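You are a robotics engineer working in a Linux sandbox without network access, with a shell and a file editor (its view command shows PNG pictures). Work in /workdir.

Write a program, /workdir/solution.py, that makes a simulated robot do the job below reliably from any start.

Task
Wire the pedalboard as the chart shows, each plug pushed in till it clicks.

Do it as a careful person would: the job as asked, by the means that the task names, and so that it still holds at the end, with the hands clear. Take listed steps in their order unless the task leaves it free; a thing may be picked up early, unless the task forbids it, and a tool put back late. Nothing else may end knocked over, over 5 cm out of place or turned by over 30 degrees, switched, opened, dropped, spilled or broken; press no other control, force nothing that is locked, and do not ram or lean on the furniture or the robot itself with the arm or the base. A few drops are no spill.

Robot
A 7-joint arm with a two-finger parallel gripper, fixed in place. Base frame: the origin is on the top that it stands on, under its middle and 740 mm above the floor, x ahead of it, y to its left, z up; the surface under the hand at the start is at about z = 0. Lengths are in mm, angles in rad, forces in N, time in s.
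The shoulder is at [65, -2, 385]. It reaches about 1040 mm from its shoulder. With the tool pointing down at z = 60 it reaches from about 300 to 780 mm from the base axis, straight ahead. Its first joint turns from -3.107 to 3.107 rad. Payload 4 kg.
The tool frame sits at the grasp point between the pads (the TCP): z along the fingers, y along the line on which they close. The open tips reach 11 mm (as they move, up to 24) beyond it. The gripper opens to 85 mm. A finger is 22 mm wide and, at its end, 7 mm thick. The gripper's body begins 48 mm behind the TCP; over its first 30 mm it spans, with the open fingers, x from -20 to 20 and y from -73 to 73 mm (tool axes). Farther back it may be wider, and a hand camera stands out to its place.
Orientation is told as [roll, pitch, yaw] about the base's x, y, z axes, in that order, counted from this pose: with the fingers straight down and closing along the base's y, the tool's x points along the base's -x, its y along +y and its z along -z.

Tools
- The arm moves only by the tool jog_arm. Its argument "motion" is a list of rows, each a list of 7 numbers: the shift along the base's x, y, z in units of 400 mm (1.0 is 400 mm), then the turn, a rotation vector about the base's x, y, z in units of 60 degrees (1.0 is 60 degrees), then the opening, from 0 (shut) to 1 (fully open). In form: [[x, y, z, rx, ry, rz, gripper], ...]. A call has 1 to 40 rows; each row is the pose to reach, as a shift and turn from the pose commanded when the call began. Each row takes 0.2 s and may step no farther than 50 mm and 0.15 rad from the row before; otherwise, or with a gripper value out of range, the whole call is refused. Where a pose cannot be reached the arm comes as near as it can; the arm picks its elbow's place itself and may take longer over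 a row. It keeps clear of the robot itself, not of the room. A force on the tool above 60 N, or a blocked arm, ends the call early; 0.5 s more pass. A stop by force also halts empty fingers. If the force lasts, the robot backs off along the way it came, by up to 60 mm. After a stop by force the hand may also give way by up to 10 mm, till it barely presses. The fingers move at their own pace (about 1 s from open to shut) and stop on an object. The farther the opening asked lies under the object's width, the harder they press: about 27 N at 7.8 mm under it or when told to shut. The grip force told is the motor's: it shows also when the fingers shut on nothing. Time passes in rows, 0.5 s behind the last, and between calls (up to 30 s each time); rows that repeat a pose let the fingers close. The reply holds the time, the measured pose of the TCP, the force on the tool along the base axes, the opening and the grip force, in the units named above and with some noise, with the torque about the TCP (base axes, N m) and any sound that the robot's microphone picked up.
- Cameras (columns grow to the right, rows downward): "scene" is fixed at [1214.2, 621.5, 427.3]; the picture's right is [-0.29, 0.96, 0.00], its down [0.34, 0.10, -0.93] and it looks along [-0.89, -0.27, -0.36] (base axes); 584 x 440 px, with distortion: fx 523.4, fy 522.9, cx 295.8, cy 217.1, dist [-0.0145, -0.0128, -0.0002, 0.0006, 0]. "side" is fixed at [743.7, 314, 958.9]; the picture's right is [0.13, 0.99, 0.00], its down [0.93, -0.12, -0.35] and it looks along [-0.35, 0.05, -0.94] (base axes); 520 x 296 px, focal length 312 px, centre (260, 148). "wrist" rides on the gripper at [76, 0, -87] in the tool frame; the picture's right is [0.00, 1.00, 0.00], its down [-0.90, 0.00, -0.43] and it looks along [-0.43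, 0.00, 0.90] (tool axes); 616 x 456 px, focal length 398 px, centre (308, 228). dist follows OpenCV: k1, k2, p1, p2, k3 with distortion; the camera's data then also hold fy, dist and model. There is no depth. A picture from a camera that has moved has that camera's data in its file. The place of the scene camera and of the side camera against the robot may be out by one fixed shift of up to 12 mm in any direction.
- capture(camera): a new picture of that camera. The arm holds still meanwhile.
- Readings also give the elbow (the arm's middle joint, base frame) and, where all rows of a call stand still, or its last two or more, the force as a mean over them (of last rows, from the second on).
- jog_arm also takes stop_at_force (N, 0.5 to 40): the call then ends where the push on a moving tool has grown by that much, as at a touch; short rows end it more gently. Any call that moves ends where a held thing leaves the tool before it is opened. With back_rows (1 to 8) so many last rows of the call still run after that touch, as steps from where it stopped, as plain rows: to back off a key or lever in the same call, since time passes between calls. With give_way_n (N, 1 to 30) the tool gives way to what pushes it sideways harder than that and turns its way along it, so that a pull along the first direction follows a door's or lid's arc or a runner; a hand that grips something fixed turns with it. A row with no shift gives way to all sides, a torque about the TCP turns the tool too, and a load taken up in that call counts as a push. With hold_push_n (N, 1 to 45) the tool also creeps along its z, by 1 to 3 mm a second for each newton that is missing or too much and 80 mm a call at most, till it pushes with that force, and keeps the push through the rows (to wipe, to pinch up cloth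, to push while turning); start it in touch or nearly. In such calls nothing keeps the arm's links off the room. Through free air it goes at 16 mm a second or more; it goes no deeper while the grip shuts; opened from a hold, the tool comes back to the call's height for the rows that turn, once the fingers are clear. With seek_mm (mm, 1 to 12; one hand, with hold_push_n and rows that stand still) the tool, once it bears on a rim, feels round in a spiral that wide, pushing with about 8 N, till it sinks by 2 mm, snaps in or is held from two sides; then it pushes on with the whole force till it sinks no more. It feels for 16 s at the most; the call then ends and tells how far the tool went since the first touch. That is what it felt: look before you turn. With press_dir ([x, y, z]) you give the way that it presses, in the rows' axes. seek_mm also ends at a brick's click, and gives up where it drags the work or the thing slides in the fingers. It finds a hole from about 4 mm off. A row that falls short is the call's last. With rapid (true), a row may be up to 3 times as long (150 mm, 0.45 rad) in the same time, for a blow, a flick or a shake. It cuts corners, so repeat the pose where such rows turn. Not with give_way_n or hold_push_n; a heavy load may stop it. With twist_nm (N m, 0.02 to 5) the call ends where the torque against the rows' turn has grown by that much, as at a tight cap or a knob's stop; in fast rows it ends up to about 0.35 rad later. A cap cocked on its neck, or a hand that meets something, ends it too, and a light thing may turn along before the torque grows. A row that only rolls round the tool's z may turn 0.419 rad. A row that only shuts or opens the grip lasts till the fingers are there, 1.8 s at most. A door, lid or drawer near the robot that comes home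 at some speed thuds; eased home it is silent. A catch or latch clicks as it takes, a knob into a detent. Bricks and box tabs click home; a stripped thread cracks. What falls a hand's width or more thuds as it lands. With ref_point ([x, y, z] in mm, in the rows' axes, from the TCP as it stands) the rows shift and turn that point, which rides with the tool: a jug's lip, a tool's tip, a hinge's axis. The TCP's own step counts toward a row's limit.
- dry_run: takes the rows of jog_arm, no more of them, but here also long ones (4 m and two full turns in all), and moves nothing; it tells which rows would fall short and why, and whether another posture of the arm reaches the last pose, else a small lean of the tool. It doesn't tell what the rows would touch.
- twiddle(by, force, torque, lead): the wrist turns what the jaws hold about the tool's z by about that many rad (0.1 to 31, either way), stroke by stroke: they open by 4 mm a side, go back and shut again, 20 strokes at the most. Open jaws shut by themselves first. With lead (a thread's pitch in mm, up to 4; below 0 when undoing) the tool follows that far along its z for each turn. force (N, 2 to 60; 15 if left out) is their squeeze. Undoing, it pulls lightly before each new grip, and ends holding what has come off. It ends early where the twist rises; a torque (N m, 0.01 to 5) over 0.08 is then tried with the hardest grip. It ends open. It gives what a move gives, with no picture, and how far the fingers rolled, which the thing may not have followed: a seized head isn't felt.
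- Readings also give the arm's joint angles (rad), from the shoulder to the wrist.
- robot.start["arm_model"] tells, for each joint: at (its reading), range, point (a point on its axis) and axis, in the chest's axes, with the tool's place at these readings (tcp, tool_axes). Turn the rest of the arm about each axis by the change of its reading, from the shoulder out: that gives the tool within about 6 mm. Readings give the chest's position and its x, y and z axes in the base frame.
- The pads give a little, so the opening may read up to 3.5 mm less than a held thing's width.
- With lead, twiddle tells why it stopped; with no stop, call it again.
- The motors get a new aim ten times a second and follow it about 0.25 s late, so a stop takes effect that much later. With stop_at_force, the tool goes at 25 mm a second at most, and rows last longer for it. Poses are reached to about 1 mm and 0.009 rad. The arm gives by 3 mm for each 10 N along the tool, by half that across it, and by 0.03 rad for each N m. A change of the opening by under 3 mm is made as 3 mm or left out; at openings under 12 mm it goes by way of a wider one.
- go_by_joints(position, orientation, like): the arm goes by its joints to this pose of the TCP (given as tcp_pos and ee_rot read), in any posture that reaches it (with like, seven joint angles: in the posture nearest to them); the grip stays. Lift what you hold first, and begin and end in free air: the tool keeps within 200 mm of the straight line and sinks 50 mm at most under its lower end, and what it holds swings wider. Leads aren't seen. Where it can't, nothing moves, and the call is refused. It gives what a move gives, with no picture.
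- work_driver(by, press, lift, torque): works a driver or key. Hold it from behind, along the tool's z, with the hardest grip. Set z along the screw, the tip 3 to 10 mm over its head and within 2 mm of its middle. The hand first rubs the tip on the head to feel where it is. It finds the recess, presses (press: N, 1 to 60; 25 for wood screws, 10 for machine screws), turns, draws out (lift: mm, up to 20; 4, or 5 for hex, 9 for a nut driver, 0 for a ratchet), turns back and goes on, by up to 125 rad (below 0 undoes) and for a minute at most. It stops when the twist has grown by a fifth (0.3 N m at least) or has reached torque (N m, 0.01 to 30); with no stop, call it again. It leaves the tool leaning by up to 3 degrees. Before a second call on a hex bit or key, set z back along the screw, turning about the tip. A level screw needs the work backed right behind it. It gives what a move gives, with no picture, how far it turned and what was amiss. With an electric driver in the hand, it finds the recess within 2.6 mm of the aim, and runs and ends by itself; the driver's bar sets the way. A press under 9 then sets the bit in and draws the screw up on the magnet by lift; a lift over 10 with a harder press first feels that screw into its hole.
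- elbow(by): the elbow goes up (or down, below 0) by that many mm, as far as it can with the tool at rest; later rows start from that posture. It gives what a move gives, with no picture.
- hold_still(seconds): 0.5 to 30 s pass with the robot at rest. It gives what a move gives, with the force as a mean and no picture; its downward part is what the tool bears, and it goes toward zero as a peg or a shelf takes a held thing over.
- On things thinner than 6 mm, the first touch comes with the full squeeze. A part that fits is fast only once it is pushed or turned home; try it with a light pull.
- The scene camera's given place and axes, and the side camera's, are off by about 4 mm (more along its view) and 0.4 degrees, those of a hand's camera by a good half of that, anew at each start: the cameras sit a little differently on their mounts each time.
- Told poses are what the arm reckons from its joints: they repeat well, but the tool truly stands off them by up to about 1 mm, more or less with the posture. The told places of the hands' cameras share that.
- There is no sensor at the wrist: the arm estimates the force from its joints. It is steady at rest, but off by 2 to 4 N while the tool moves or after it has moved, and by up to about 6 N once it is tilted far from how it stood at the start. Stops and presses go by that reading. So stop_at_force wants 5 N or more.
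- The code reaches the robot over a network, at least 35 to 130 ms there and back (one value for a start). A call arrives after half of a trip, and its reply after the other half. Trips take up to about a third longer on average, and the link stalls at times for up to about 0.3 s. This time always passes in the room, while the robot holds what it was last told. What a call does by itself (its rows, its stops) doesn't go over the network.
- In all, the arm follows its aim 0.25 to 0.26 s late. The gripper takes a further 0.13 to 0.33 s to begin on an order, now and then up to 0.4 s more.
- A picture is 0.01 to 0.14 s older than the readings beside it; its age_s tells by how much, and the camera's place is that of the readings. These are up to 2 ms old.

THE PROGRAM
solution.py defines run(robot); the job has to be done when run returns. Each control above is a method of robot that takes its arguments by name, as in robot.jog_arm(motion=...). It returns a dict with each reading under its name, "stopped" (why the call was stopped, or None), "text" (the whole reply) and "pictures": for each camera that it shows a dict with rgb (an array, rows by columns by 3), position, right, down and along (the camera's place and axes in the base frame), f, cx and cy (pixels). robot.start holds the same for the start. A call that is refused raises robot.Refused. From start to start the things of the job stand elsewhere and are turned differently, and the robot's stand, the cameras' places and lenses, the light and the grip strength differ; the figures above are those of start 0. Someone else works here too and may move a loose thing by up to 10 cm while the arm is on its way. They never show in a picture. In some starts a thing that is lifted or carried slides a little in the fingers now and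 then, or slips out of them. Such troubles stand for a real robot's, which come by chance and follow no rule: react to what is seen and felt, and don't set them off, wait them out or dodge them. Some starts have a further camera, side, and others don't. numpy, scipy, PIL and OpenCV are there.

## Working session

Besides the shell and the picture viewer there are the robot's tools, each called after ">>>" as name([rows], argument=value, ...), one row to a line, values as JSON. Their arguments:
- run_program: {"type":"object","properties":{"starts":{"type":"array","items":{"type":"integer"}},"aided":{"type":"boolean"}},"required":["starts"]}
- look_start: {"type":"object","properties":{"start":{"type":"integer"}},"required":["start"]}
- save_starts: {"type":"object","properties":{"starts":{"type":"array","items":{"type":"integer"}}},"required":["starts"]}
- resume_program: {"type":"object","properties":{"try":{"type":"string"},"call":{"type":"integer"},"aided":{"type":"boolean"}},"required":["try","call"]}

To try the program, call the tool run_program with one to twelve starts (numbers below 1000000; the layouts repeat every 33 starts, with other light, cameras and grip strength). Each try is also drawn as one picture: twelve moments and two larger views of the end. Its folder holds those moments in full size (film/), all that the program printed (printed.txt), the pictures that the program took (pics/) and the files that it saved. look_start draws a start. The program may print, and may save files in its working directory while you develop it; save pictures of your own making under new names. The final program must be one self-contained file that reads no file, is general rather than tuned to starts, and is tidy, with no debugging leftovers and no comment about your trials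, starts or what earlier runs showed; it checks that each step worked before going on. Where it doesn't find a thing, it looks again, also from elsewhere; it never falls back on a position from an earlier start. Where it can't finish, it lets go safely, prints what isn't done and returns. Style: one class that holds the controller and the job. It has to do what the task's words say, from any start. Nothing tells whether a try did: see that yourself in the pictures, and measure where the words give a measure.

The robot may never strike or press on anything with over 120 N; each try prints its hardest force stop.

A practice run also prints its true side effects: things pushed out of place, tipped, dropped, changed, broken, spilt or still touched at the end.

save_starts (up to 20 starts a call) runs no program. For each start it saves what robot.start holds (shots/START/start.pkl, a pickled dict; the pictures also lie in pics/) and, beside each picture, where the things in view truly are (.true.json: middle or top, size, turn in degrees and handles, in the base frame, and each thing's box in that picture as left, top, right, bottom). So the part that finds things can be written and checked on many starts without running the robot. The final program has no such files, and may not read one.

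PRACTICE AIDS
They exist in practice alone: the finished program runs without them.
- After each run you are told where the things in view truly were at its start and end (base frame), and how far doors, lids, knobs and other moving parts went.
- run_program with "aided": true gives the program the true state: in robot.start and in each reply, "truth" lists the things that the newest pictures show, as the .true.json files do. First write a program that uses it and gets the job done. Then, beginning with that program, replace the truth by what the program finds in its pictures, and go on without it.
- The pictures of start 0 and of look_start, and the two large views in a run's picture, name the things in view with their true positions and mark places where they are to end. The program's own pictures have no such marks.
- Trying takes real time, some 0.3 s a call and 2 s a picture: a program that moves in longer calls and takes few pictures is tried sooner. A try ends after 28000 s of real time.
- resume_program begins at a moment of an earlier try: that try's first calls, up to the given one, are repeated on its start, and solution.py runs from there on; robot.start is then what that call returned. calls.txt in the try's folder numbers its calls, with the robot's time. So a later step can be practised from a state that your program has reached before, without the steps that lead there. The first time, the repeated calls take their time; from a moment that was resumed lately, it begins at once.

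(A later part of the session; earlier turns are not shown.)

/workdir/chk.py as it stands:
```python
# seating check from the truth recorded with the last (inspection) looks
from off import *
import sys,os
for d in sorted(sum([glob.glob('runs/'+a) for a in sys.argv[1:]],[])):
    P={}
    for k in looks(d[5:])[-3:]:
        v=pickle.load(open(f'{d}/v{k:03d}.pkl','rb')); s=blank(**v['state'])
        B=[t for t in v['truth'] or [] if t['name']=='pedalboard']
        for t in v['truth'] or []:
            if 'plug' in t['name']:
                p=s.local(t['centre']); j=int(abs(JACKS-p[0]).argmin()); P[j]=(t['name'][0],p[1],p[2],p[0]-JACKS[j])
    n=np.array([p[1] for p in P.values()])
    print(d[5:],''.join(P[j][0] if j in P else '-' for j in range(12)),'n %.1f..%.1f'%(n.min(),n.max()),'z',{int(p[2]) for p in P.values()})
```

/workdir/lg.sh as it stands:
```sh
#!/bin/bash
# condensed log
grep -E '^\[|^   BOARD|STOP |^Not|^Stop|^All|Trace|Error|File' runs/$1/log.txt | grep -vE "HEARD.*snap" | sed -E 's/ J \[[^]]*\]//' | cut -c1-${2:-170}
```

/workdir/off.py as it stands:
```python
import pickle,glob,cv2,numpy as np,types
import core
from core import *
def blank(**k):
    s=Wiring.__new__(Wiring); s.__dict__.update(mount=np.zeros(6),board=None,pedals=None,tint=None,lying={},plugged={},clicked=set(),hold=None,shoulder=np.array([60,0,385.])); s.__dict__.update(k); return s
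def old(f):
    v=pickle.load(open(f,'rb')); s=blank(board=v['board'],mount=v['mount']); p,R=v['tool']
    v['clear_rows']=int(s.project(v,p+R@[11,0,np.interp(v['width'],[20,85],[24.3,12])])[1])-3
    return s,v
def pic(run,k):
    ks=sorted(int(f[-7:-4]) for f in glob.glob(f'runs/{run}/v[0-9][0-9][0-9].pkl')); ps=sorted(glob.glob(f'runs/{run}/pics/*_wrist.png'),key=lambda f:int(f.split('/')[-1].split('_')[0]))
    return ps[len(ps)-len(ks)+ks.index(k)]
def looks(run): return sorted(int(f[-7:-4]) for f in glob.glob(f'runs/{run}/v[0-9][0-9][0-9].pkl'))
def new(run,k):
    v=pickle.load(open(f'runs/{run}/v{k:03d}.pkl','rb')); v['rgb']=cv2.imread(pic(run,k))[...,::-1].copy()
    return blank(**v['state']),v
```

>>> run_program(starts=[440023,440189,440356,440522,440689,440856,441022,441190,441356,441525,441695,441864], aided=true)

```text
start 440023: the program ran to its end; ended at 577 s after 306 calls; force stops 0; side effects: none; picture: runs/026_start440023/film.png
truly, at the start (base frame, mm): red patch lead middle [305.0, 149.0, 3.0]; red patch plug middle [205.0, 252.0, 7.0], turned 38.0 degrees; red patch plug middle [248.0, 274.0, 7.0], turned 34.0 degrees; yellow patch lead middle [371.0, 206.0, 3.0]; yellow patch plug middle [293.0, 317.0, 7.0], turned 28.0 degrees; yellow patch plug middle [336.0, 335.0, 7.0], turned 23.0 degrees; blue patch lead middle [466.0, 325.0, 3.0]; blue patch plug middle [350.0, 395.0, 7.0], turned 49.0 degrees; blue patch plug middle [381.0, 431.0, 7.0], turned 49.0 degrees; white patch lead middle [582.0, 375.0, 4.0]; white patch plug middle [457.0, 430.0, 7.0], turned 57.0 degrees; white patch plug middle [484.0, 469.0, 7.0], turned 54.0 degrees; green patch lead middle [595.0, 427.0, 4.0]; green patch plug middle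 [500.0, 527.0, 7.0], turned 35.0 degrees; green patch plug middle [540.0, 552.0, 7.0], turned 33.0 degrees
truly, at the end (base frame, mm): red patch lead middle [384.0, 387.0, 32.0]; red patch plug middle [204.0, 370.0, 44.0], turned 44.0 degrees; red patch plug middle [407.0, 564.0, 44.0], turned 43.0 degrees; yellow patch lead middle [305.0, 289.0, 22.0]; yellow patch plug middle [171.0, 338.0, 44.0], turned 44.0 degrees; yellow patch plug middle [263.0, 426.0, 44.0], turned 44.0 degrees; blue patch lead middle [366.0, 346.0, 23.0]; blue patch plug middle [230.0, 394.0, 44.0], turned 44.0 degrees; blue patch plug middle [322.0, 483.0, 44.0], turned 44.0 degrees; white patch lead middle [421.0, 401.0, 24.0]; white patch plug middle [289.0, 451.0, 44.0], turned 44.0 degrees; white patch plug middle [382.0, 539.0, 44.0], turned 43.0 degrees; green patch lead middle [476.0, 449.0, 26.0]; green patch plug middle [349.0, 507.0, 44.0], turned 44.0 degrees; green patch plug middle [440.0, 596.0, 44.0], turned 43.0 degrees; pedalboard middle [248.0, 527.0, 43.0], turned 44.0 degrees
10 clicked

start 440189: the program ran to its end; ended at 547 s after 284 calls; force stops 0; side effects: none; picture: runs/026_start440189/film.png
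truly, at the start (base frame, mm): red patch lead middle [421.0, 130.0, 3.0]; red patch plug middle [292.0, 186.0, 7.0], turned 57.0 degrees; red patch plug middle [319.0, 226.0, 7.0], turned 57.0 degrees; yellow patch lead middle [501.0, 216.0, 3.0]; yellow patch plug middle [377.0, 265.0, 7.0], turned 59.0 degrees; yellow patch plug middle [400.0, 307.0, 7.0], turned 57.0 degrees; blue patch lead middle [549.0, 276.0, 3.0]; blue patch plug middle [432.0, 348.0, 7.0], turned 47.0 degrees; blue patch plug middle [466.0, 383.0, 7.0], turned 46.0 degrees; white patch lead middle [669.0, 373.0, 3.0]; white patch plug middle [540.0, 411.0, 7.0], turned 59.0 degrees; white patch plug middle [557.0, 456.0, 7.0], turned 63.0 degrees; green patch lead middle [702.0, 405.0, 5.0]; green patch plug middle [619.0, 514.0, 7.0], turned 31.0 degrees; green patch plug middle [650.0, 531.0, 7.0], turned 31.0 degrees; pedalboard middle [371.0, 486.0, 43.0], turned 47.0 degrees
truly, at the end (base frame, mm): red patch lead middle [509.0, 352.0, 38.0]; red patch plug middle [528.0, 531.0, 44.0], turned 46.0 degrees; red patch plug middle [334.0, 327.0, 44.0], turned -134.0 degrees; yellow patch lead middle [433.0, 247.0, 22.0]; yellow patch plug middle [302.0, 294.0, 44.0], turned 47.0 degrees; yellow patch plug middle [391.0, 386.0, 44.0], turned 46.0 degrees; blue patch lead middle [495.0, 310.0, 22.0]; blue patch plug middle [358.0, 354.0, 44.0], turned 47.0 degrees; blue patch plug middle [446.0, 446.0, 44.0], turned 46.0 degrees; white patch lead middle [553.0, 370.0, 22.0]; white patch plug middle [415.0, 413.0, 44.0], turned 47.0 degrees; white patch plug middle [503.0, 505.0, 44.0], turned 46.0 degrees; green patch lead middle [610.0, 426.0, 23.0]; green patch plug middle [471.0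, 472.0, 44.0], turned 47.0 degrees; green patch plug middle [560.0, 564.0, 44.0], turned 46.0 degrees; pedalboard middle [371.0, 487.0, 43.0], turned 46.0 degrees
10 clicked

start 440356: the program ran to its end; ended at 567 s after 287 calls; force stops 0; side effects: none; picture: runs/026_start440356/film.png
truly, at the start (base frame, mm): red patch lead middle [320.0, -24.0, 3.0]; red patch plug middle [313.0, 116.0, 7.0], turned -7.0 degrees; red patch plug middle [361.0, 110.0, 7.0], turned -7.0 degrees; yellow patch lead middle [417.0, -20.0, 3.0]; yellow patch plug middle [397.0, 113.0, 7.0], turned -2.0 degrees; yellow patch plug middle [445.0, 111.0, 7.0], turned -2.0 degrees; blue patch lead middle [568.0, -11.0, 4.0]; blue patch plug middle [524.0, 119.0, 7.0], turned 9.0 degrees; blue patch plug middle [570.0, 124.0, 7.0], turned 10.0 degrees; white patch lead middle [613.0, -3.0, 4.0]; white patch plug middle [634.0, 129.0, 7.0], turned -17.0 degrees; white patch plug middle [672.0, 123.0, 7.0], turned -18.0 degrees; green patch lead middle [749.0, 0.0, 3.0]; green patch plug middle [728.0, 136.0, 7.0], turned -1.0 degrees; green patch plug middle [776.0, 135.0, 7.0], turned -1.0 degrees; pedalboard middle [564.0, 283.0, 43.0], turned -2.0 degrees
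truly, at the end (base frame, mm): red patch lead middle [556.0, 91.0, 36.0]; red patch plug middle [702.0, 194.0, 44.0], turned -3.0 degrees; red patch plug middle [421.0, 205.0, 44.0], turned 178.0 degrees; yellow patch lead middle [435.0, 77.0, 22.0]; yellow patch plug middle [375.0, 207.0, 44.0], turned -2.0 degrees; yellow patch plug middle [502.0, 203.0, 44.0], turned -2.0 degrees; blue patch lead middle [514.0, 72.0, 23.0]; blue patch plug middle [457.0, 204.0, 44.0], turned -2.0 degrees; blue patch plug middle [584.0, 200.0, 44.0], turned -2.0 degrees; white patch lead middle [596.0, 68.0, 21.0]; white patch plug middle [539.0, 200.0, 44.0], turned -2.0 degrees; white patch plug middle [666.0, 195.0, 44.0], turned -2.0 degrees; green patch lead middle [679.0, 64.0, 23.0]; green patch plug middle [621.0, 198.0, 44.0], turned -2.0 degrees; green patch plug middle [748.0, 193.0, 44.0], turned -2.0 degrees; pedalboard middle [564.0, 284.0, 43.0], turned -2.0 degrees
10 clicked

start 440522: the program ran to its end; ended at 596 s after 313 calls; force stops 0; side effects: none; picture: runs/026_start440522/film.png
truly, at the start (base frame, mm): red patch lead middle [237.0, 179.0, 3.0]; red patch plug middle [176.0, 305.0, 7.0], turned 16.0 degrees; red patch plug middle [222.0, 318.0, 7.0], turned 16.0 degrees; yellow patch lead middle [399.0, 280.0, 3.0]; yellow patch plug middle [288.0, 357.0, 7.0], turned 45.0 degrees; yellow patch plug middle [322.0, 391.0, 7.0], turned 45.0 degrees; blue patch lead middle [471.0, 387.0, 3.0]; blue patch plug middle [346.0, 439.0, 7.0], turned 58.0 degrees; blue patch plug middle [370.0, 479.0, 7.0], turned 53.0 degrees; white patch lead middle [538.0, 414.0, 7.0]; white patch plug middle [456.0, 523.0, 7.0], turned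 -141.0 degrees; white patch plug middle [504.0, 539.0, 9.0], turned -171.0 degrees; green patch lead middle [612.0, 536.0, 3.0]; green patch plug middle [510.0, 629.0, 7.0], turned 38.0 degrees; green patch plug middle [548.0, 658.0, 7.0], turned 38.0 degrees; pedalboard middle [247.0, 573.0, 43.0], turned 46.0 degrees
truly, at the end (base frame, mm): red patch lead middle [390.0, 441.0, 31.0]; red patch plug middle [209.0, 414.0, 44.0], turned 46.0 degrees; red patch plug middle [404.0, 617.0, 44.0], turned 45.0 degrees; yellow patch lead middle [314.0, 338.0, 22.0]; yellow patch plug middle [178.0, 380.0, 44.0], turned 46.0 degrees; yellow patch plug middle [265.0, 473.0, 44.0], turned 46.0 degrees; blue patch lead middle [372.0, 396.0, 22.0]; blue patch plug middle [234.0, 439.0, 44.0], turned 46.0 degrees; blue patch plug middle [323.0, 532.0, 44.0], turned 46.0 degrees; white patch lead middle [419.0, 457.0, 40.0]; white patch plug middle [291.0, 499.0, 44.0], turned -134.0 degrees; white patch plug middle [380.0, 591.0, 44.0], turned 55.0 degrees; green patch lead middle [485.0, 512.0, 23.0]; green patch plug middle [347.0, 558.0, 44.0], turned 46.0 degrees; green patch plug middle [436.0, 650.0, 44.0], turned 46.0 degrees; pedalboard middle [247.0, 573.0, 43.0], turned 46.0 degrees
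10 clicked

start 440689: the program ran to its end; ended at 511 s after 273 calls; force stops 0; side effects: none; picture: runs/026_start440689/film.png
truly, at the start (base frame, mm): red patch lead middle [399.0, 228.0, 4.0]; red patch plug middle [256.0, 246.0, 7.0], turned 73.0 degrees; red patch plug middle [277.0, 289.0, 7.0], turned 73.0 degrees; yellow patch lead middle [430.0, 281.0, 4.0]; yellow patch plug middle [308.0, 339.0, 7.0], turned 54.0 degrees; yellow patch plug middle [337.0, 379.0, 7.0], turned 53.0 degrees; blue patch lead middle [481.0, 342.0, 3.0]; blue patch plug middle [384.0, 438.0, 7.0], turned 35.0 degrees; blue patch plug middle [423.0, 466.0, 7.0], turned 35.0 degrees; white patch lead middle [566.0, 422.0, 4.0]; white patch plug middle [465.0, 515.0, 7.0], turned 38.0 degrees; white patch plug middle [505.0, 544.0, 7.0], turned 34.0 degrees; green patch lead middle [600.0, 483.0, 5.0]; green patch plug middle [539.0, 604.0, 7.0], turned 20.0 degrees; green patch plug middle [568.0, 618.0, 7.0], turned 19.0 degrees; pedalboard middle [300.0, 566.0, 43.0], turned 44.0 degrees
truly, at the end (base frame, mm): red patch lead middle [435.0, 425.0, 32.0]; red patch plug middle [256.0, 408.0, 44.0], turned 44.0 degrees; red patch plug middle [459.0, 603.0, 44.0], turned 43.0 degrees; yellow patch lead middle [356.0, 327.0, 23.0]; yellow patch plug middle [223.0, 377.0, 44.0], turned 44.0 degrees; yellow patch plug middle [315.0, 465.0, 44.0], turned 44.0 degrees; blue patch lead middle [418.0, 384.0, 23.0]; blue patch plug middle [282.0, 433.0, 44.0], turned 44.0 degrees; blue patch plug middle [374.0, 522.0, 44.0], turned 44.0 degrees; white patch lead middle [473.0, 440.0, 23.0]; white patch plug middle [341.0, 490.0, 44.0], turned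 44.0 degrees; white patch plug middle [433.0, 578.0, 44.0], turned 44.0 degrees; green patch lead middle [527.0, 488.0, 26.0]; green patch plug middle [400.0, 547.0, 44.0], turned 44.0 degrees; green patch plug middle [493.0, 635.0, 44.0], turned 43.0 degrees; pedalboard middle [300.0, 566.0, 43.0], turned 44.0 degrees
10 clicked

start 440856: the program ran to its end; ended at 620 s after 333 calls; force stops 0; side effects: none; picture: runs/026_start440856/film.png
truly, at the start (base frame, mm): red patch lead middle [503.0, 195.0, 3.0]; red patch plug middle [368.0, 226.0, 7.0], turned 69.0 degrees; red patch plug middle [384.0, 271.0, 7.0], turned 63.0 degrees; yellow patch lead middle [542.0, 261.0, 3.0]; yellow patch plug middle [425.0, 323.0, 7.0], turned 47.0 degrees; yellow patch plug middle [452.0, 362.0, 7.0], turned 52.0 degrees; blue patch lead middle [606.0, 294.0, 3.0]; blue patch plug middle [495.0, 373.0, 7.0], turned 45.0 degrees; blue patch plug middle [529.0, 406.0, 7.0], turned 45.0 degrees; white patch lead middle [678.0, 331.0, 3.0]; white patch plug middle [582.0, 429.0, 7.0], turned 34.0 degrees; white patch plug middle [622.0, 456.0, 7.0], turned 34.0 degrees; green patch lead middle [767.0, 405.0, 3.0]; green patch plug middle [653.0, 483.0, 7.0], turned 46.0 degrees; green patch plug middle [687.0, 517.0, 7.0], turned 46.0 degrees; wiring chart middle [279.0, 672.0, 133.0], turned 44.0 degrees
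truly, at the end (base frame, mm): red patch lead middle [513.0, 362.0, 32.0]; red patch plug middle [333.0, 342.0, 44.0], turned 45.0 degrees; red patch plug middle [533.0, 540.0, 44.0], turned 44.0 degrees; yellow patch lead middle [436.0, 263.0, 22.0]; yellow patch plug middle [301.0, 309.0, 44.0], turned 45.0 degrees; yellow patch plug middle [391.0, 399.0, 44.0], turned 45.0 degrees; blue patch lead middle [495.0, 320.0, 23.0]; blue patch plug middle [359.0, 367.0, 44.0], turned 45.0 degrees; blue patch plug middle [449.0, 457.0, 44.0], turned 45.0 degrees; white patch lead middle [553.0, 377.0, 23.0]; white patch plug middle [417.0, 425.0, 44.0], turned 45.0 degrees; white patch plug middle [507.0, 515.0, 44.0], turned 45.0 degrees; green patch lead middle [612.0, 434.0, 23.0]; green patch plug middle [475.0, 482.0, 44.0], turned 45.0 degrees; green patch plug middle [565.0, 573.0, 44.0], turned 45.0 degrees; pedalboard middle [374.0, 500.0, 43.0], turned 45.0 degrees
10 clicked

start 441022: the program ran to its end; ended at 630 s after 312 calls; force stops 0; side effects: none; picture: runs/026_start441022/film.png
truly, at the start (base frame, mm): red patch lead middle [376.0, 255.0, 3.0]; red patch plug middle [265.0, 340.0, 7.0], turned 43.0 degrees; red patch plug middle [300.0, 373.0, 7.0], turned 43.0 degrees; yellow patch lead middle [464.0, 328.0, 6.0]; yellow patch plug middle [346.0, 377.0, 9.0], turned -107.0 degrees; yellow patch plug middle [369.0, 420.0, 7.0], turned -138.0 degrees; blue patch lead middle [479.0, 418.0, 3.0]; blue patch plug middle [380.0, 508.0, 7.0], turned 41.0 degrees; blue patch plug middle [415.0, 541.0, 7.0], turned 35.0 degrees; white patch lead middle [550.0, 441.0, 3.0]; white patch plug middle [476.0, 557.0,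 7.0], turned 22.0 degrees; white patch plug middle [521.0, 575.0, 7.0], turned 22.0 degrees; green patch lead middle [670.0, 541.0, 3.0]; green patch plug middle [558.0, 622.0, 7.0], turned 44.0 degrees; green patch plug middle [592.0, 655.0, 7.0], turned 44.0 degrees
truly, at the end (base frame, mm): red patch lead middle [424.0, 479.0, 26.0]; red patch plug middle [242.0, 449.0, 44.0], turned 46.0 degrees; red patch plug middle [437.0, 652.0, 44.0], turned 45.0 degrees; yellow patch lead middle [341.0, 383.0, 29.0]; yellow patch plug middle [210.0, 416.0, 44.0], turned -133.0 degrees; yellow patch plug middle [298.0, 508.0, 44.0], turned -134.0 degrees; blue patch lead middle [404.0, 430.0, 28.0]; blue patch plug middle [266.0, 476.0, 44.0], turned 46.0 degrees; blue patch plug middle [356.0, 567.0, 44.0], turned 46.0 degrees; white patch lead middle [451.0, 480.0, 27.0]; white patch plug middle [323.0, 535.0, 44.0], turned 46.0 degrees; white patch plug middle [412.0, 626.0, 44.0], turned 46.0 degrees; green patch lead middle [517.0, 546.0, 22.0]; green patch plug middle [380.0, 593.0, 44.0], turned 46.0 degrees; green patch plug middle [469.0, 686.0, 44.0], turned 46.0 degrees; pedalboard middle [279.0, 609.0, 43.0], turned 46.0 degrees
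10 clicked

start 441190: the program ran to its end; ended at 546 s after 287 calls; force stops 0; side effects: none; picture: runs/026_start441190/film.png
truly, at the start (base frame, mm): red patch lead middle [397.0, 76.0, 3.0]; red patch plug middle [309.0, 184.0, 7.0], turned 29.0 degrees; red patch plug middle [351.0, 208.0, 7.0], turned 29.0 degrees; yellow patch lead middle [480.0, 184.0, 3.0]; yellow patch plug middle [384.0, 279.0, 7.0], turned 35.0 degrees; yellow patch plug middle [423.0, 307.0, 7.0], turned 35.0 degrees; blue patch lead middle [568.0, 264.0, 3.0]; blue patch plug middle [471.0, 360.0, 7.0], turned 36.0 degrees; blue patch plug middle [509.0, 388.0, 7.0], turned 36.0 degrees; white patch lead middle [678.0, 355.0, 3.0]; white patch plug middle [559.0, 424.0, 7.0], turned 50.0 degrees; white patch plug middle [590.0, 460.0, 7.0], turned 50.0 degrees; green patch lead middle [723.0, 425.0, 3.0]; green patch plug middle [606.0, 498.0, 7.0], turned 48.0 degrees; green patch plug middle [639.0, 534.0, 7.0], turned 48.0 degrees; pedalboard middle [371.0, 512.0, 43.0], turned 45.0 degrees
truly, at the end (base frame, mm): red patch lead middle [506.0, 376.0, 34.0]; red patch plug middle [529.0, 551.0, 44.0], turned 44.0 degrees; red patch plug middle [329.0, 354.0, 44.0], turned -134.0 degrees; yellow patch lead middle [431.0, 275.0, 23.0]; yellow patch plug middle [296.0, 322.0, 44.0], turned 45.0 degrees; yellow patch plug middle [387.0, 411.0, 44.0], turned 44.0 degrees; blue patch lead middle [490.0, 331.0, 23.0]; blue patch plug middle [354.0, 379.0, 44.0], turned 45.0 degrees; blue patch plug middle [446.0, 468.0, 44.0], turned 44.0 degrees; white patch lead middle [548.0, 387.0, 22.0]; white patch plug middle [412.0, 437.0, 44.0], turned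 45.0 degrees; white patch plug middle [504.0, 526.0, 44.0], turned 44.0 degrees; green patch lead middle [608.0, 444.0, 23.0]; green patch plug middle [471.0, 494.0, 44.0], turned 45.0 degrees; green patch plug middle [562.0, 584.0, 44.0], turned 44.0 degrees; pedalboard middle [371.0, 512.0, 43.0], turned 45.0 degrees
10 clicked

start 441356: the program ran to its end; ended at 859 s after 456 calls; force stops 0; side effects: none; picture: runs/026_start441356/film.png
truly, at the start (base frame, mm): red patch lead middle [399.0, 127.0, 3.0]; red patch plug middle [296.0, 222.0, 7.0], turned 38.0 degrees; red patch plug middle [334.0, 251.0, 7.0], turned 38.0 degrees; yellow patch lead middle [467.0, 191.0, 3.0]; yellow patch plug middle [379.0, 294.0, 7.0], turned 30.0 degrees; yellow patch plug middle [421.0, 318.0, 7.0], turned 30.0 degrees; blue patch lead middle [542.0, 347.0, 4.0]; blue patch plug middle [418.0, 417.0, 7.0], turned 53.0 degrees; blue patch plug middle [460.0, 448.0, 7.0], turned 54.0 degrees; white patch lead middle [605.0, 356.0, 4.0]; white patch plug middle [516.0, 451.0, 7.0], turned 30.0 degrees; white patch plug middle [548.0, 487.0, 7.0], turned 33.0 degrees; green patch lead middle [709.0, 485.0, 3.0]; green patch plug middle [594.0, 561.0, 7.0], turned 47.0 degrees; green patch plug middle [627.0, 596.0, 7.0], turned 47.0 degrees
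truly, at the end (base frame, mm): red patch lead middle [453.0, 377.0, 29.0]; red patch plug middle [273.0, 353.0, 44.0], turned 46.0 degrees; red patch plug middle [472.0, 553.0, 44.0], turned 45.0 degrees; yellow patch lead middle [374.0, 273.0, 22.0]; yellow patch plug middle [241.0, 321.0, 44.0], turned 45.0 degrees; yellow patch plug middle [331.0, 411.0, 44.0], turned 45.0 degrees; blue patch lead middle [434.0, 338.0, 18.0]; blue patch plug middle [299.0, 379.0, 44.0], turned 46.0 degrees; blue patch plug middle [389.0, 469.0, 44.0], turned 45.0 degrees; white patch lead middle [475.0, 391.0, 27.0]; white patch plug middle [446.0, 528.0, 44.0], turned 45.0 degrees; white patch plug middle [356.0, 437.0, 44.0], turned 45.0 degrees; green patch lead middle [546.0, 441.0, 23.0]; green patch plug middle [414.0, 495.0, 44.0], turned 45.0 degrees; green patch plug middle [505.0, 585.0, 44.0], turned 45.0 degrees; pedalboard middle [313.0, 512.0, 43.0], turned 45.0 degrees
10 clicked

start 441525: the program ran to its end; ended at 631 s after 327 calls; force stops 0; side effects: none; picture: runs/026_start441525/film.png
truly, at the start (base frame, mm): red patch lead middle [462.0, 183.0, 3.0]; red patch plug middle [341.0, 254.0, 7.0], turned 50.0 degrees; red patch plug middle [373.0, 291.0, 7.0], turned 50.0 degrees; yellow patch lead middle [585.0, 240.0, 3.0]; yellow patch plug middle [461.0, 294.0, 7.0], turned 56.0 degrees; yellow patch plug middle [488.0, 334.0, 7.0], turned 56.0 degrees; blue patch lead middle [634.0, 292.0, 4.0]; blue patch plug middle [521.0, 358.0, 7.0], turned 48.0 degrees; blue patch plug middle [527.0, 379.0, 7.0], turned 58.0 degrees; white patch lead middle [646.0, 347.0, 4.0]; white patch plug middle [577.0, 465.0, 7.0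], turned 21.0 degrees; white patch plug middle [612.0, 480.0, 7.0], turned 22.0 degrees; green patch lead middle [716.0, 427.0, 3.0]; green patch plug middle [651.0, 549.0, 7.0], turned 18.0 degrees; green patch plug middle [696.0, 564.0, 7.0], turned 18.0 degrees; belt transmitter  switch middle [390.0, -246.0, 99.0], turned to -0.0 degrees (shut 0.0, open 48.0)
truly, at the end (base frame, mm): red patch lead middle [537.0, 395.0, 36.0]; red patch plug middle [560.0, 572.0, 44.0], turned 45.0 degrees; red patch plug middle [363.0, 371.0, 44.0], turned -134.0 degrees; yellow patch lead middle [467.0, 294.0, 23.0]; yellow patch plug middle [331.0, 338.0, 44.0], turned 46.0 degrees; yellow patch plug middle [420.0, 430.0, 44.0], turned 45.0 degrees; blue patch lead middle [522.0, 353.0, 23.0]; blue patch plug middle [388.0, 397.0, 44.0], turned 46.0 degrees; blue patch plug middle [478.0, 487.0, 44.0], turned 45.0 degrees; white patch lead middle [574.0, 401.0, 23.0]; white patch plug middle [446.0, 455.0, 44.0], turned 46.0 degrees; white patch plug middle [535.0, 547.0, 44.0], turned 45.0 degrees; green patch lead middle [641.0, 466.0, 23.0]; green patch plug middle [503.0, 514.0, 44.0], turned 46.0 degrees; green patch plug middle [593.0, 605.0, 44.0], turned 45.0 degrees; pedalboard middle [402.0, 530.0, 43.0], turned 46.0 degrees
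truly, parts that move: belt transmitter  switch turns from 0 (shut) to 48 (open) degrees: -0 at the start, -0 to -0 on the way, -0 at the end
10 clicked

start 441695: the program ran to its end; ended at 537 s after 298 calls; force stops 0; side effects: none; picture: runs/026_start441695/film.png
truly, at the start (base frame, mm): red patch lead middle [393.0, 110.0, 3.0]; red patch plug middle [276.0, 187.0, 7.0], turned 47.0 degrees; red patch plug middle [308.0, 222.0, 7.0], turned 47.0 degrees; yellow patch lead middle [526.0, 227.0, 3.0]; yellow patch plug middle [396.0, 260.0, 7.0], turned 66.0 degrees; yellow patch plug middle [415.0, 303.0, 7.0], turned 61.0 degrees; blue patch lead middle [602.0, 281.0, 6.0]; blue patch plug middle [485.0, 338.0, 7.0], turned -111.0 degrees; blue patch plug middle [517.0, 384.0, 9.0], turned -146.0 degrees; white patch lead middle [680.0, 362.0, 3.0]; white patch plug middle [550.0, 405.0, 7.0], turned 62.0 degrees; white patch plug middle [573.0, 447.0, 7.0], turned 62.0 degrees; green patch lead middle [740.0, 464.0, 3.0]; green patch plug middle [623.0, 536.0, 7.0], turned 49.0 degrees; green patch plug middle [655.0, 572.0, 7.0], turned 49.0 degrees; pedalboard middle [379.0, 493.0, 43.0], turned 44.0 degrees
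truly, at the end (base frame, mm): red patch lead middle [514.0, 354.0, 38.0]; red patch plug middle [333.0, 337.0, 44.0], turned 43.0 degrees; red patch plug middle [538.0, 530.0, 44.0], turned 42.0 degrees; yellow patch lead middle [435.0, 256.0, 23.0]; yellow patch plug middle [300.0, 305.0, 44.0], turned 44.0 degrees; yellow patch plug middle [392.0, 393.0, 44.0], turned 43.0 degrees; blue patch lead middle [491.0, 319.0, 29.0]; blue patch plug middle [360.0, 361.0, 44.0], turned -136.0 degrees; blue patch plug middle [452.0, 449.0, 44.0], turned -140.0 degrees; white patch lead middle [555.0, 367.0, 23.0]; white patch plug middle [419.0, 418.0, 44.0], turned 44.0 degrees; white patch plug middle [512.0, 506.0, 44.0], turned 43.0 degrees; green patch lead middle [614.0, 422.0, 23.0]; green patch plug middle [478.0, 474.0, 44.0], turned 44.0 degrees; green patch plug middle [571.0, 562.0, 44.0], turned 43.0 degrees; pedalboard middle [378.0, 494.0, 43.0], turned 43.0 degrees
10 clicked

start 441864: the program ran to its end; ended at 562 s after 296 calls; force stops 0; side effects: none; picture: runs/026_start441864/film.png
truly, at the start (base frame, mm): red patch lead middle [217.0, -98.0, 3.0]; red patch plug middle [246.0, 39.0, 7.0], turned -22.0 degrees; red patch plug middle [291.0, 21.0, 7.0], turned -22.0 degrees; yellow patch lead middle [375.0, -134.0, 3.0]; yellow patch plug middle [352.0, -1.0, 7.0], turned 0.0 degrees; yellow patch plug middle [400.0, -1.0, 7.0], turned 0.0 degrees; blue patch lead middle [483.0, -114.0, 3.0]; blue patch plug middle [484.0, 22.0, 7.0], turned -10.0 degrees; blue patch plug middle [531.0, 13.0, 7.0], turned -10.0 degrees; white patch lead middle [637.0, -139.0, 3.0]; white patch plug middle [585.0, -12.0, 7.0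], turned 12.0 degrees; white patch plug middle [632.0, -2.0, 7.0], turned 12.0 degrees; green patch lead middle [714.0, -103.0, 3.0]; green patch plug middle [704.0, 34.0, 7.0], turned -6.0 degrees; green patch plug middle [752.0, 30.0, 7.0], turned -6.0 degrees; pedalboard middle [501.0, 189.0, 43.0], turned -2.0 degrees
truly, at the end (base frame, mm): red patch lead middle [490.0, -2.0, 32.0]; red patch plug middle [355.0, 118.0, 44.0], turned -3.0 degrees; red patch plug middle [636.0, 102.0, 44.0], turned -4.0 degrees; yellow patch lead middle [364.0, -10.0, 21.0]; yellow patch plug middle [309.0, 122.0, 44.0], turned -3.0 degrees; yellow patch plug middle [436.0, 114.0, 44.0], turned -4.0 degrees; blue patch lead middle [449.0, -16.0, 22.0]; blue patch plug middle [391.0, 117.0, 44.0], turned -3.0 degrees; blue patch plug middle [518.0, 109.0, 44.0], turned -4.0 degrees; white patch lead middle [527.0, -22.0, 21.0]; white patch plug middle [473.0, 112.0, 44.0], turned -3.0 degrees; white patch plug middle [600.0, 103.0, 44.0], turned -4.0 degrees; green patch lead middle [609.0, -28.0, 23.0]; green patch plug middle [554.0, 107.0, 44.0], turned -3.0 degrees; green patch plug middle [682.0, 99.0, 44.0], turned -4.0 degrees; pedalboard middle [500.0, 193.0, 43.0], turned -3.0 degrees
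10 clicked
```

```bash
cd /workdir; python chk.py '026_*'; ./an.sh '026_*' 70 | grep -v "LAY None\|r2 .*HELD 0.7" | cut -c1-135
```

```text
026_start440023 -yrbywbgwrg- n -14.1..-12.4 z {44}
026_start440189 -yrbywbgwrg- n -12.8..-11.1 z {43}
026_start440356 -yrbywbgwrg- n -13.5..-11.1 z {44}
026_start440522 -yrbywbgwrg- n -13.1..-11.3 z {44}
026_start440689 -yrbywbgwrg- n -12.2..-11.0 z {44}
026_start440856 -yrbywbgwrg- n -13.4..-12.3 z {43}
026_start441022 -yrbywbgwrg- n -13.3..-11.4 z {44}
026_start441190 -yrbywbgwrg- n -12.5..-10.7 z {44}
026_start441356 -yrbywbgwrg- n -12.4..-10.7 z {44}
026_start441525 -yrbywbgwrg- n -13.6..-12.0 z {44}
026_start441695 -yrbywbgwrg- n -14.0..-12.7 z {44}
026_start441864 -yrbywbgwrg- n -11.8..-10.2 z {44}
== 026_start440023
 [0] FAULTS {9: 'drop_mid', 4: 'drop_mid', 5: 'slide', 2: 'drop_mid'}
 [39] LAY [-257. -105.]
 [68] LAY [-212. -120.]
y4 [136] FAULT drop_mid
w5 [264] FAULT slide
w5 [274] HELD 0.78 [-3.8 0.3 18.8 10.7] moved [-7.4 0.3 2.1 -7.3] tiperr [0.4 0.2 0.3]
r9 [427] FAULT drop_mid
r9 [490] HELD 0.72 [-0.4 -0.1 14.7 5.4] moved [-0.9 -0.1 -0.1 -5.1] tiperr [1. 1.5 0. ]
r2 [506] LOCATE red [-191. -144. 8. 163. 0.] err [ 0.2 -0.3 -2.8] -5
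r2 [519] FAULT drop_mid
r2 jog#278 16 stop=7 at [-150.5 -88.6 31. ] F [ 2.3 -0. 3.1] w 14.0 STOP r16
r2 [577] END all real 2011
== 026_start440189
 [0] FAULTS {5: 'slide', 10: 'moved', 7: 'drop_mid', 9: 'drop_high', 2: None}
w5 [191] FAULT slide
w5 [199] HELD 0.84 [-2.6 -0.2 19.2 10.2] moved [ 6.8 -0.2 0.7 5.4] tiperr [ 1.8 -0.1 -0. ]
g7 [262] FAULT drop_mid
g10 [324] FAULT moved
g10 [344] PICK FAILED
r9 [396] FAULT drop_high
r9 [404] HEARD thud
r9 [428] CARRY FAILED
r2 [529] HELD 0.48 [-5. -0.1 16.6 17.2] moved [-1.9 -0.1 -2.4 7.2] tiperr [ 2. -0.3 -1.4]
r2 [547] END all real 1830
== 026_start440356
 [0] FAULTS {10: 'slide', 8: 'drop_mid', 1: 'moved', 9: 'drop_high', 2: None}
 [40] LAY [-212. -120.]
y1 [57] FAULT moved
y1 [76] PICK FAILED
w8 [281] FAULT drop_mid
w8 [287] HEARD thud
g10 [385] FAULT slide
g10 [390] HELD 0.80 [-4. 1.1 19.6 10.6] moved [-8.5 1.1 2. 10.9] tiperr [-2.1 -1.2 1. ]
r9 [420] FAULT drop_high
r9 [429] HEARD thud
r9 [452] CARRY FAILED
r2 [549] HELD 0.49 [-1.9 1.1 17.1 18.5] moved [ 1.1 1.1 -1.6 8.3] tiperr [-0.1 -0.2 -1.9]
r2 [566] END all real 1883
== 026_start440522
 [0] FAULTS {6: 'drop_mid', 4: 'drop_front', 7: 'drop_mid', 9: 'drop_mid', 2: 'drop_mid'}
y4 [76] FAULT drop_front
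b6 [176] FAULT drop_mid
g7 [316] FAULT drop_mid
r9 [439] FAULT drop_mid
r2 [524] LOCATE red [-186. -140. 9. 163. 0.] err [-0. -0.6 -3.3] -5
r2 [538] FAULT drop_mid
r2 jog#285 16 stop=7 at [-148.3 -79.6 36.7] F [ 0.3 -0. 2.8] w 14.0 STOP r16
r2 [596] END all real 2003
== 026_start440689
 [0] FAULTS {2: 'moved', 3: 'drop_mid', 9: 'drop_mid'}
b3 [106] FAULT drop_mid
b3 [142] HELD 0.76 [-4. 0.4 19.1 15.1] moved [-1.3 0.4 -0.9 5.2] tiperr [-0.7 0.4 -0.6]
r9 [361] FAULT drop_mid
r2 [444] FAULT moved
r2 [465] PICK FAILED
r2 [493] HELD 0.81 [-3.6 0.2 16.4 10.6] moved [-0.6 0.2 -1.7 7.3] tiperr [ 1. -0.1 -0.1]
r2 [511] END all real 1927
== 026_start440856
 [0] FAULTS {9: 'drop_mid', 2: 'drop_mid', 3: 'drop_mid'}
 [37] LAY [-257. -120.]
 [67] LAY [-212. -105.]
b3 [165] FAULT drop_mid
g10 [393] HELD 0.80 [-5. 0.5 25.1 9.4] moved [-2. 0.5 0.8 -0.7] tiperr [-0.8 1.4 0.3]
r9 [462] FAULT drop_mid
r2 [543] LOCATE red [-188. -151. 10. 162. 0.] err [ 0. -0.6 -1.5] -6
r2 [557] FAULT drop_mid
r2 jog#301 15 stop=7 at [-161.2 -105.7 33.3] F [-2.2 -0.4 2.6] w 14.0 STOP r15
r2 [620] END all real 2134
== 026_start441022
 [0] FAULTS {10: 'drop_mid', 9: 'drop_high', 5: 'slide', 2: None}
 [40] LAY [-257. -105.]
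 [71] LAY [-212. -120.]
y1 jog#63 6 stop=7 at [-188.2 -54.8 61.2] F [ 1.2 -0.1 -1.6] w 14.0 STOP r6
y4 [156] HELD 0.49 [-2.8 -1.3 17.6 18.3] moved [ 0.2 -1.3 -2.2 8. ] tiperr [-2. 1.3 -0.4]
w5 [261] FAULT slide
w5 [271] HELD 0.85 [-0.7 -1.1 19.1 10.7] moved [-5.4 -1.1 0.4 6.2] tiperr [ 0.8 -0.1 1. ]
g10 [369] PLAN (-3, 0, 0) cost 5.2 open 23 lean 24 roll -7 LOOSE
g10 [383] LAY [ 150. -120.]
g10 [416] FAULT drop_mid
r9 [483] FAULT drop_high
r9 [490] HEARD thud
r9 [513] CARRY FAILED
r2 [630] END all real 2064
== 026_start441190
 [0] FAULTS {2: 'drop_mid', 8: 'slide', 4: 'drop_mid', 9: 'drop_high'}
y4 [73] FAULT drop_mid
y4 jog#66 6 stop=7 at [-58. -53.5 63.4] F [ 2.1 -1.7 -0.6] w 13.9 STOP r5
b3 jog#92 6 stop=7 at [-104.5 -44.9 62.1] F [ 1.6 -4.1 -0.1] w 14.5 STOP r6
w8 [250] FAULT slide
g10 jog#193 6 stop=7 at [184.1 -48. 62.8] F [ 1. -5.3 -0.4] w 14.5 STOP r6
r9 [359] FAULT drop_high
r9 [369] HEARD thud
r9 [394] CARRY FAILED
r2 [485] FAULT drop_mid
r2 [504] HEARD thud
r2 [509] LOCATE red [-117. -119. 16. 155. 18.] err [ 0.9 3.4 -4.2] 27
r2 [528] HELD 0.49 [ 2.9 1. 10.7 15. ] moved [ 1.9 1. -3.3 4.7] tiperr [-4.4 0.1 -1.4]
r2 [546] END all real 1872
== 026_start441356
 [0] FAULTS {2: 'drop_mid', 5: 'drop_front', 1: 'drop_front', 9: 'drop_mid'}
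 [40] LAY [-257. -120.]
 [70] LAY [-212. -135.]
y1 [101] FAULT drop_front
w5 [280] FAULT drop_front
w5 jog#170 25 stop=8 at [ -1.3 -70.9 33. ] F [-3.5 -0.9 1.7] w 22.8 STOP r25
w5 [320] PICK FAILED
w5 [328] PLAN (-10, 0, 0) cost 3.6 open 23 lean 1 roll -12 firm
w5 jog#184 23 stop=8 at [ -1.9 -67.5 53.3] F [-3. -0.1 2.8] w 22.3 STOP r17
w5 [342] PICK FAILED
w5 [350] PLAN (-3, 0, 23) cost 7.0 open 23 lean 15 roll 0 LOOSE
w5 jog#198 28 stop=8 at [ -2.2 -68.8 44.4] F [-2.3 0.6 1. ] w 23.2 STOP r22
w5 [365] PICK FAILED
w5 [374] PLAN (-10, -12, 0) cost 7.8 open 18 lean 1 roll -12 firm
w5 jog#212 25 stop=8 at [ 2.7 -71.7 42. ] F [-0.4 -2.5 -0.4] w 18.0 STOP r23
w5 [389] PICK FAILED
w5 [398] PLAN (-7, 0, -34) cost 5.2 open 23 lean 10 roll -12 firm
w5 jog#226 29 stop=8 at [ 40.9 -72.2 50. ] F [ 3.7 -1. -1.5] w 22.8 STOP r20
w5 [413] PICK FAILED
w5 [421] PLAN (-7, 0, 34) cost 5.2 open 23 lean 10 roll -0 firm
w5 jog#240 30 stop=8 at [ -1.6 -66.2 43.5] F [-3.2 1.7 0. ] w 22.1 STOP r22
w5 [436] PICK FAILED
w5 [444] LOCATE white [ 28. -59. 14. 75. 4.] err [ 1.7 -2.7 3.6] 1
w5 [444] PLAN (-10, 0, -23) cost 7.9 open 23 lean 6 roll -0 firm
w5 jog#258 12 stop=9 at [ 29.3 -76. 41.3] F [ 7.6 -4.1 -3.2] w 33.6 STOP r3
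w5 [472] PICK FAILED
w8 [480] PLAN (-10, 0, 0) cost 4.0 open 23 lean 9 roll -22 firm
w8 [504] HELD 0.80 [-11.6 -0.1 26.3 14.3] moved [-1.3 -0.1 0.7 4.3] tiperr [-1.5 0.5 -0.7]
r9 [652] FAULT drop_mid
r2 [748] FAULT drop_mid
r2 jog#401 16 stop=7 at [-162.7 -115.2 35.5] F [ 1.3 1. -1.3] w 14.4 STOP r16
w5 [858] END all real 2827
== 026_start441525
 [0] FAULTS {8: 'drop_mid', 4: 'slide', 3: 'drop_front', 9: 'drop_high', 2: None}
 [38] LAY [-257. -90.]
 [66] LAY [-212. -75.]
y4 [138] FAULT slide
y4 [144] HELD 0.67 [-4.1 0.4 20. 10.2] moved [ 5.8 0.4 -1.3 -8. ] tiperr [1. 0.8 0.1]
b3 [160] PLAN (-10, 0, 12) cost 5.0 open 18 lean 10 roll 0 firm
b3 [177] FAULT drop_front
w8 [320] FAULT drop_mid
g10 [411] PLAN (-3, 0, 0) cost 4.5 open 23 lean 9 roll -25 LOOSE
g10 [424] LAY [150. -75.]
r9 [490] FAULT drop_high
r9 [499] HEARD thud
r9 [521] CARRY FAILED
r2 [614] HELD 0.49 [-3.1 0.2 16.3 19.9] moved [ 0.6 0.2 -2.6 9.6] tiperr [ 2.4 -0.9 0.2]
r2 [631] END all real 2091
== 026_start441695
 [0] FAULTS {3: 'drop_mid', 9: 'drop_mid', 1: 'drop_mid', 2: 'drop_mid'}
y1 [37] FAULT drop_mid
b3 [130] FAULT drop_mid
b3 [164] HELD 0.49 [-4.6 1.1 18.8 14.8] moved [-1.8 1.1 -0.7 4.8] tiperr [-1. 2.3 -1.1]
g7 [308] HELD 0.81 [-4. 1.1 22.6 -4.1] moved [-1.6 1.1 1.7 -7.3] tiperr [-0.3 1.7 0.2]
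g10 [342] HELD 0.72 [-4.6 1.4 24.7 9.7] moved [-2.5 1.4 0.5 -0.5] tiperr [-1.9 2. -0.5]
r9 [382] FAULT drop_mid
r9 [409] LOCATE red [ 36. -82. 16. 45. 15.] err [-2.4 1.3 0.1] -9
r2 [479] FAULT drop_mid
r2 [502] LOCATE red [-107. -97. 14. 133. 16.] err [-1.6 1.8 -3.9] 1
r2 [537] END all real 1952
== 026_start441864
 [0] FAULTS {1: 'slide', 2: 'drop_mid', 4: 'slide', 9: 'drop_mid'}
y1 [33] FAULT slide
y1 [40] HELD 0.75 [-5.1 0.7 22.1 8.4] moved [-9.1 0.7 1.1 6.4] tiperr [-1.8 0.9 -1. ]
y1 [49] PUSH from 11 peak 13 NO CLICK
y1 BOARD [0, 2, 3, 4] [-2.01 3.79 -1.13]
y1 [55] PRESS 1 2.5
y4 [90] FAULT slide
y4 [95] HELD 0.62 [-4.2 0.8 22.5 9.2] moved [-9.3 0.8 1.4 9.7] tiperr [-2.6 -0.1 -1.3]
r9 [359] FAULT drop_mid
r9 [384] PLAN (-7, 0, 0) cost 3.1 open 23 lean 10 roll 12 firm
r9 [424] HELD 0.79 [-8.3 0.9 25.3 10.4] moved [-1.8 0.9 1.3 0.1] tiperr [-1.7 1.6 -1.3]
r2 [504] FAULT drop_mid
r2 jog#268 16 stop=7 at [-147. -84.1 33.4] F [-0.7 -0.3 0.7] w 14.0 STOP r16
r2 [546] HELD 0.80 [-4.8 0.6 18.4 17.2] moved [-1. 0.6 -1.8 6.8] tiperr [-0.5 1. 0. ]
r2 [562] END all real 2018
```

```bash
cd /workdir && for d in runs/018_* runs/020_* runs/021_* runs/025_* runs/026_*; do echo "${d#runs/} $(grep -oE 'peak [0-9]+ (click|NO)' $d/log.txt | sed 's/peak //; s/ click//; s/ NO/!/' | tr '\n' ' ')"; done; grep -B14 -A22 "PUSH from 11 peak 13 NO" runs/026_start441864/log.txt | sed -E 's/ J \[[^]]*\]//' | cut -c1-170
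```

```text
018_start1 14 14 13 10 16 16 15 14 18 14 
018_start11 10 10 11 11 10 10 13 10 13 14 
018_start12 14 11 11 16 13 13 11 12 15 14 
018_start13 10 11 11 10 9 10 13 12 13 13 
018_start15 15 18 13 14 17 15 12 14 13 12 
018_start16 16 15 12 15 16 12 12 14 12 15 
018_start2 9 10 12 11 17 13 11 12 13 10 
018_start30 12 11 14 9 14 11 17 11 19 13 
018_start4 12 11 10 11 16 13 14 10 13 11 
018_start5 10 11 14 10 11 14 13 12 12 13 
018_start7 11 13 13 12 16 14 12 13 11 14 
018_start9 12 11 15 15 10 12 14 18 11 12 
020_start103389 13 15 13 11 13 12 13 12 10 16 
020_start10447 15 12 11 13 14 13 12 11 12 12 
020_start113745 12 10 12 9 10 12 11 15 9 12 
020_start116 14 11 11 11 12 11 15 11 14 15 
020_start20778 15 12 11 10 11 12 13 10 10 10 
020_start31109 9 11 11 13 12 12 12 17 14 11 
020_start41440 16 15 15 11 14 18 15 13 11 12 
020_start51770 17 13 12 12 15 15 15 11 11 16 
020_start62102 11 13 9 11 12 11 14 15 10 10 
020_start72433 10 13 16 15 14 10 10 15 11 11 
020_start82739 10 11 14 11 10 13 15 11 16 11 
020_start93065 11 12 11 10 13 12 14 11 10 12 
021_start200 12 18! 15 12 10 21! 13 11 9 11 15 10 
021_start201 17 22! 17 13 24! 15 17 19 24! 16 18 12 14 
021_start202 15 16 15 14 15 15 14 13 
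021_start203 10 15 12 10 18 13 10 9 12 11 
021_start204 12 10 11 12 12 15 13 10 13 10 
021_start205 13 9 8 14 9 10 13 13 13 9 
021_start207 14 12 13 12 13 11 13 15 13 10 
021_start209 11 12 10 10 8 12 9 11 8 15 
021_start210 14 16 9 11 13 13 14 14 13 11 
021_start220 11 1! 10 9 13 11 11 13 11 15 10 
021_start223 12 14 12 12 13 12 12 12 14 14 
021_start228 14 11 11 12 12 12 13 12 10 12 
025_start330000 15 10 10 9 11 11 9 10 10 14 
025_start330234 12 11 12 8 12 11 16 10 11 10 
025_start330468 11 12 12 13 16 15 11 12 14 17 
025_start330701 13 14 15 13 17 15 11 11 13 13 
025_start330936 13 15 12 13 14 14 14 10 12 13 
025_start331172 16 17 13 14 13 16 12 12 12 10 
025_start331405 12 14 15 12 13 13 12 16 11 14 
025_start331638 13 12 11 14 14 10 11 10 9 10 
025_start331873 16 12 13 10 14 15 14 10 14 18 
025_start332105 15 12 11 11 10 14 12 13 13 12 
025_start332339 12 15 15 11 11 15 11 11 13 10 
025_start332572 13 14 13 10 11 9 9 10 16 12 
026_start440023 11 10 15 12 15 15 10 13 11 10 
026_start440189 11 12 14 16 12 14 13 16 16 14 
026_start440356 12 14 10 15 13 15 17 12 15 13 
026_start440522 12 12 15 10 16 19 12 12 15 15 
026_start440689 12 11 10 16 15 12 12 12 11 13 
026_start440856 17 15 15 11 13 15 13 13 14 17 
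026_start441022 11 11 11 9 11 12 13 14 10 10 
026_start441190 12 14 12 15 13 14 12 18 14 14 
026_start441356 10 11 12 9 16 10 10 12 16 8 
026_start441525 13 11 10 9 10 13 10 13 12 11 
026_start441695 12 10 10 13 11 11 18 18 13 10 
026_start441864 13! 10 16 13 12 10 10 11 16 13 10 
    jog#23 1  at [-140.1 -138.3   26. ] err [ 0.1  0.  -0.1] 0.2 F [-0.4 -0.7  1.5] w 14.4 
[33] FAULT slide
    jog#24 18 stop=11 at [-185.8  -61.4   64.6] err [ 0.1 -0.4 -0.5] 0.2 F [ 0.9 -1.3  1.5] w 14.4 
   LOOK#25 insert 
   board [1] [-0.04 -0.33  0.04] 
[40] HELD 0.75 [-5.1  0.7 22.1  8.4] moved [-9.1  0.7  1.1  6.4] tiperr [-1.8  0.9 -1. ]
    jog#26 1  at [-184.5  -64.5   64.6] err [ 0.7  0.  -0.3] 0.1 F [ 0.4 -0.4  0.7] w 14.4 
    jog#27 1  at [-185.3  -61.5   65.6] err [0.6 0.  0.4] 0.4 F [-0.3 -1.4  0.7] w 14.4 
    jog#28 6 stop=7 at [-185.8  -46.    64.4] err [ 0.1 -0.5 -0.8] 0.1 F [ 0.9 -2.3 -2.4] w 14.4 
    jog#29 6 give=3 at [-187.2  -25.9   63.3] err [-1.3 -3.8 -1.9] 0.8 F [ -2.8 -10.   -4.7] w 14.4 
    jog#30 1 give=3 at [-187.2  -24.5   63.3] err [-1.3 -4.9 -1.9] 0.8 F [ -2.4 -11.7  -3.8] w 14.4 
    jog#31 1 give=3 at [-187.6  -21.9   63.4] err [-1.7 -4.8 -1.8] 0.7 F [ -2.9 -10.9  -5.2] w 14.4 
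    jog#32 1 give=3 at [-187.9  -19.2   63.2] err [-2.  -4.7 -2. ] 0.8 F [ -3.7 -10.8  -4.7] w 14.4 
    jog#33 1  at [-187.8  -19.2   63.1] err [-1.9 -1.5 -2.1] 0.7 F [-2.7 -5.9 -5.6] w 14.4 
[49] PUSH from 11 peak 13 NO CLICK
    jog#34 1  at [-187.9  -19.2   63.1] err [-0.1 -0.   0. ] 0.2 F [-0.9 -0.4 -0.1] w 22.8 
    jog#35 8 stop=9 at [-183.   -26.8  123.9] err [2.  1.5 1.9] 0.7 F [-1.  -0.9  0.2] w 22.8 
    jog#36 2  at [-186.4  -23.3  144. ] err [0.6 0.7 1. ] 0.5 F [0.1 0.1 0.6] w 85.2 
   LOOK#37 overview r(-250,-95,7;70) r(-204,-111,7;70) y(-188,-13,44;89) y(-71,-102,7;45) b(-10,-102,7;82) b(38,-109,7;82) w(95,-132,7;104) w(142,-120,7;104) g(210,-81,7;
   BOARD [0, 2, 3, 4] [-2.01  3.79 -1.13] 
   gap 1 2.5
[55] PRESS 1 2.5
    jog#38 2  at [-182.1  -37.2  126.6] err [ 0.7 -0.2  0.7] 0.4 F [-0.1 -0.2  0. ] w 23.2 
    jog#39 1  at [-182.   -37.2  126.6] err [ 0.8 -0.2  0.7] 0.5 F [ 0.  -0.1 -0.1] w 23.2 
    jog#40 18 stop=8 at [-185.6  -26.9   56.5] err [0.8 0.3 0.6] 0.5 F [-1.6 -0.1  0.8] w 23.2 
    jog#41 1  at [-185.6  -26.9   56.4] err [0.7 0.3 0.5] 0.5 F [-1.6 -0.1  0.8] w 14.0 
[64] HEARD snap
    jog#42 2 give=3 at [-185.9  -24.7   56.4] err [ 0.4 -5.   0.5] 0.2 F [ -1.4 -10.    1. ] w 14.0 |heard: snap
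    jog#43 1  at [-185.9  -24.7   56.2] err [ 0.4 -0.7  0.3] 0.2 F [-0.2 -3.  -0.2] w 14.0 
[65] PUSH from 28 peak 10 click
    jog#44 1  at [-185.   -23.8   56.3] err [0.9 0.9 0.1] 0.1 F [-0.5 -0.9  0.1] w 22.4 
    jog#45 9 stop=9 at [-181.6  -33.3  122.6] err [0.8 0.9 0.6] 0.1 F [ 0.8 -0.5  0.3] w 22.4 
[70] STEP yellow 0 4 real 194
    jog#46 5  at [ -11.  -125.9  233.2] err [-0.4  0.6  0.2] 0.3 F [ 0.7 -0.3  0.3] w 85.2 
   LOOK#47 overview r(-246,-104,7;72) r(-200,-119,7;72) y(-186,-17,44;91) y(-67,-107,7;47) b(-6,-106,7;84) b(42,-112,7;84) w(100,-134,7;106) w(146,-121,7;106) g(214,-81,7
   board [0, 3, 4, 5, 6, 7, 8, 10, 11] [ 0.25 -0.2  -0.01] 
    jog#48 2  at [  60.9 -101.3  232.3] err [-0.2  1.1 -0.7] 0.2 F [ 0.2 -0.9  0.5] w 85.2 
```

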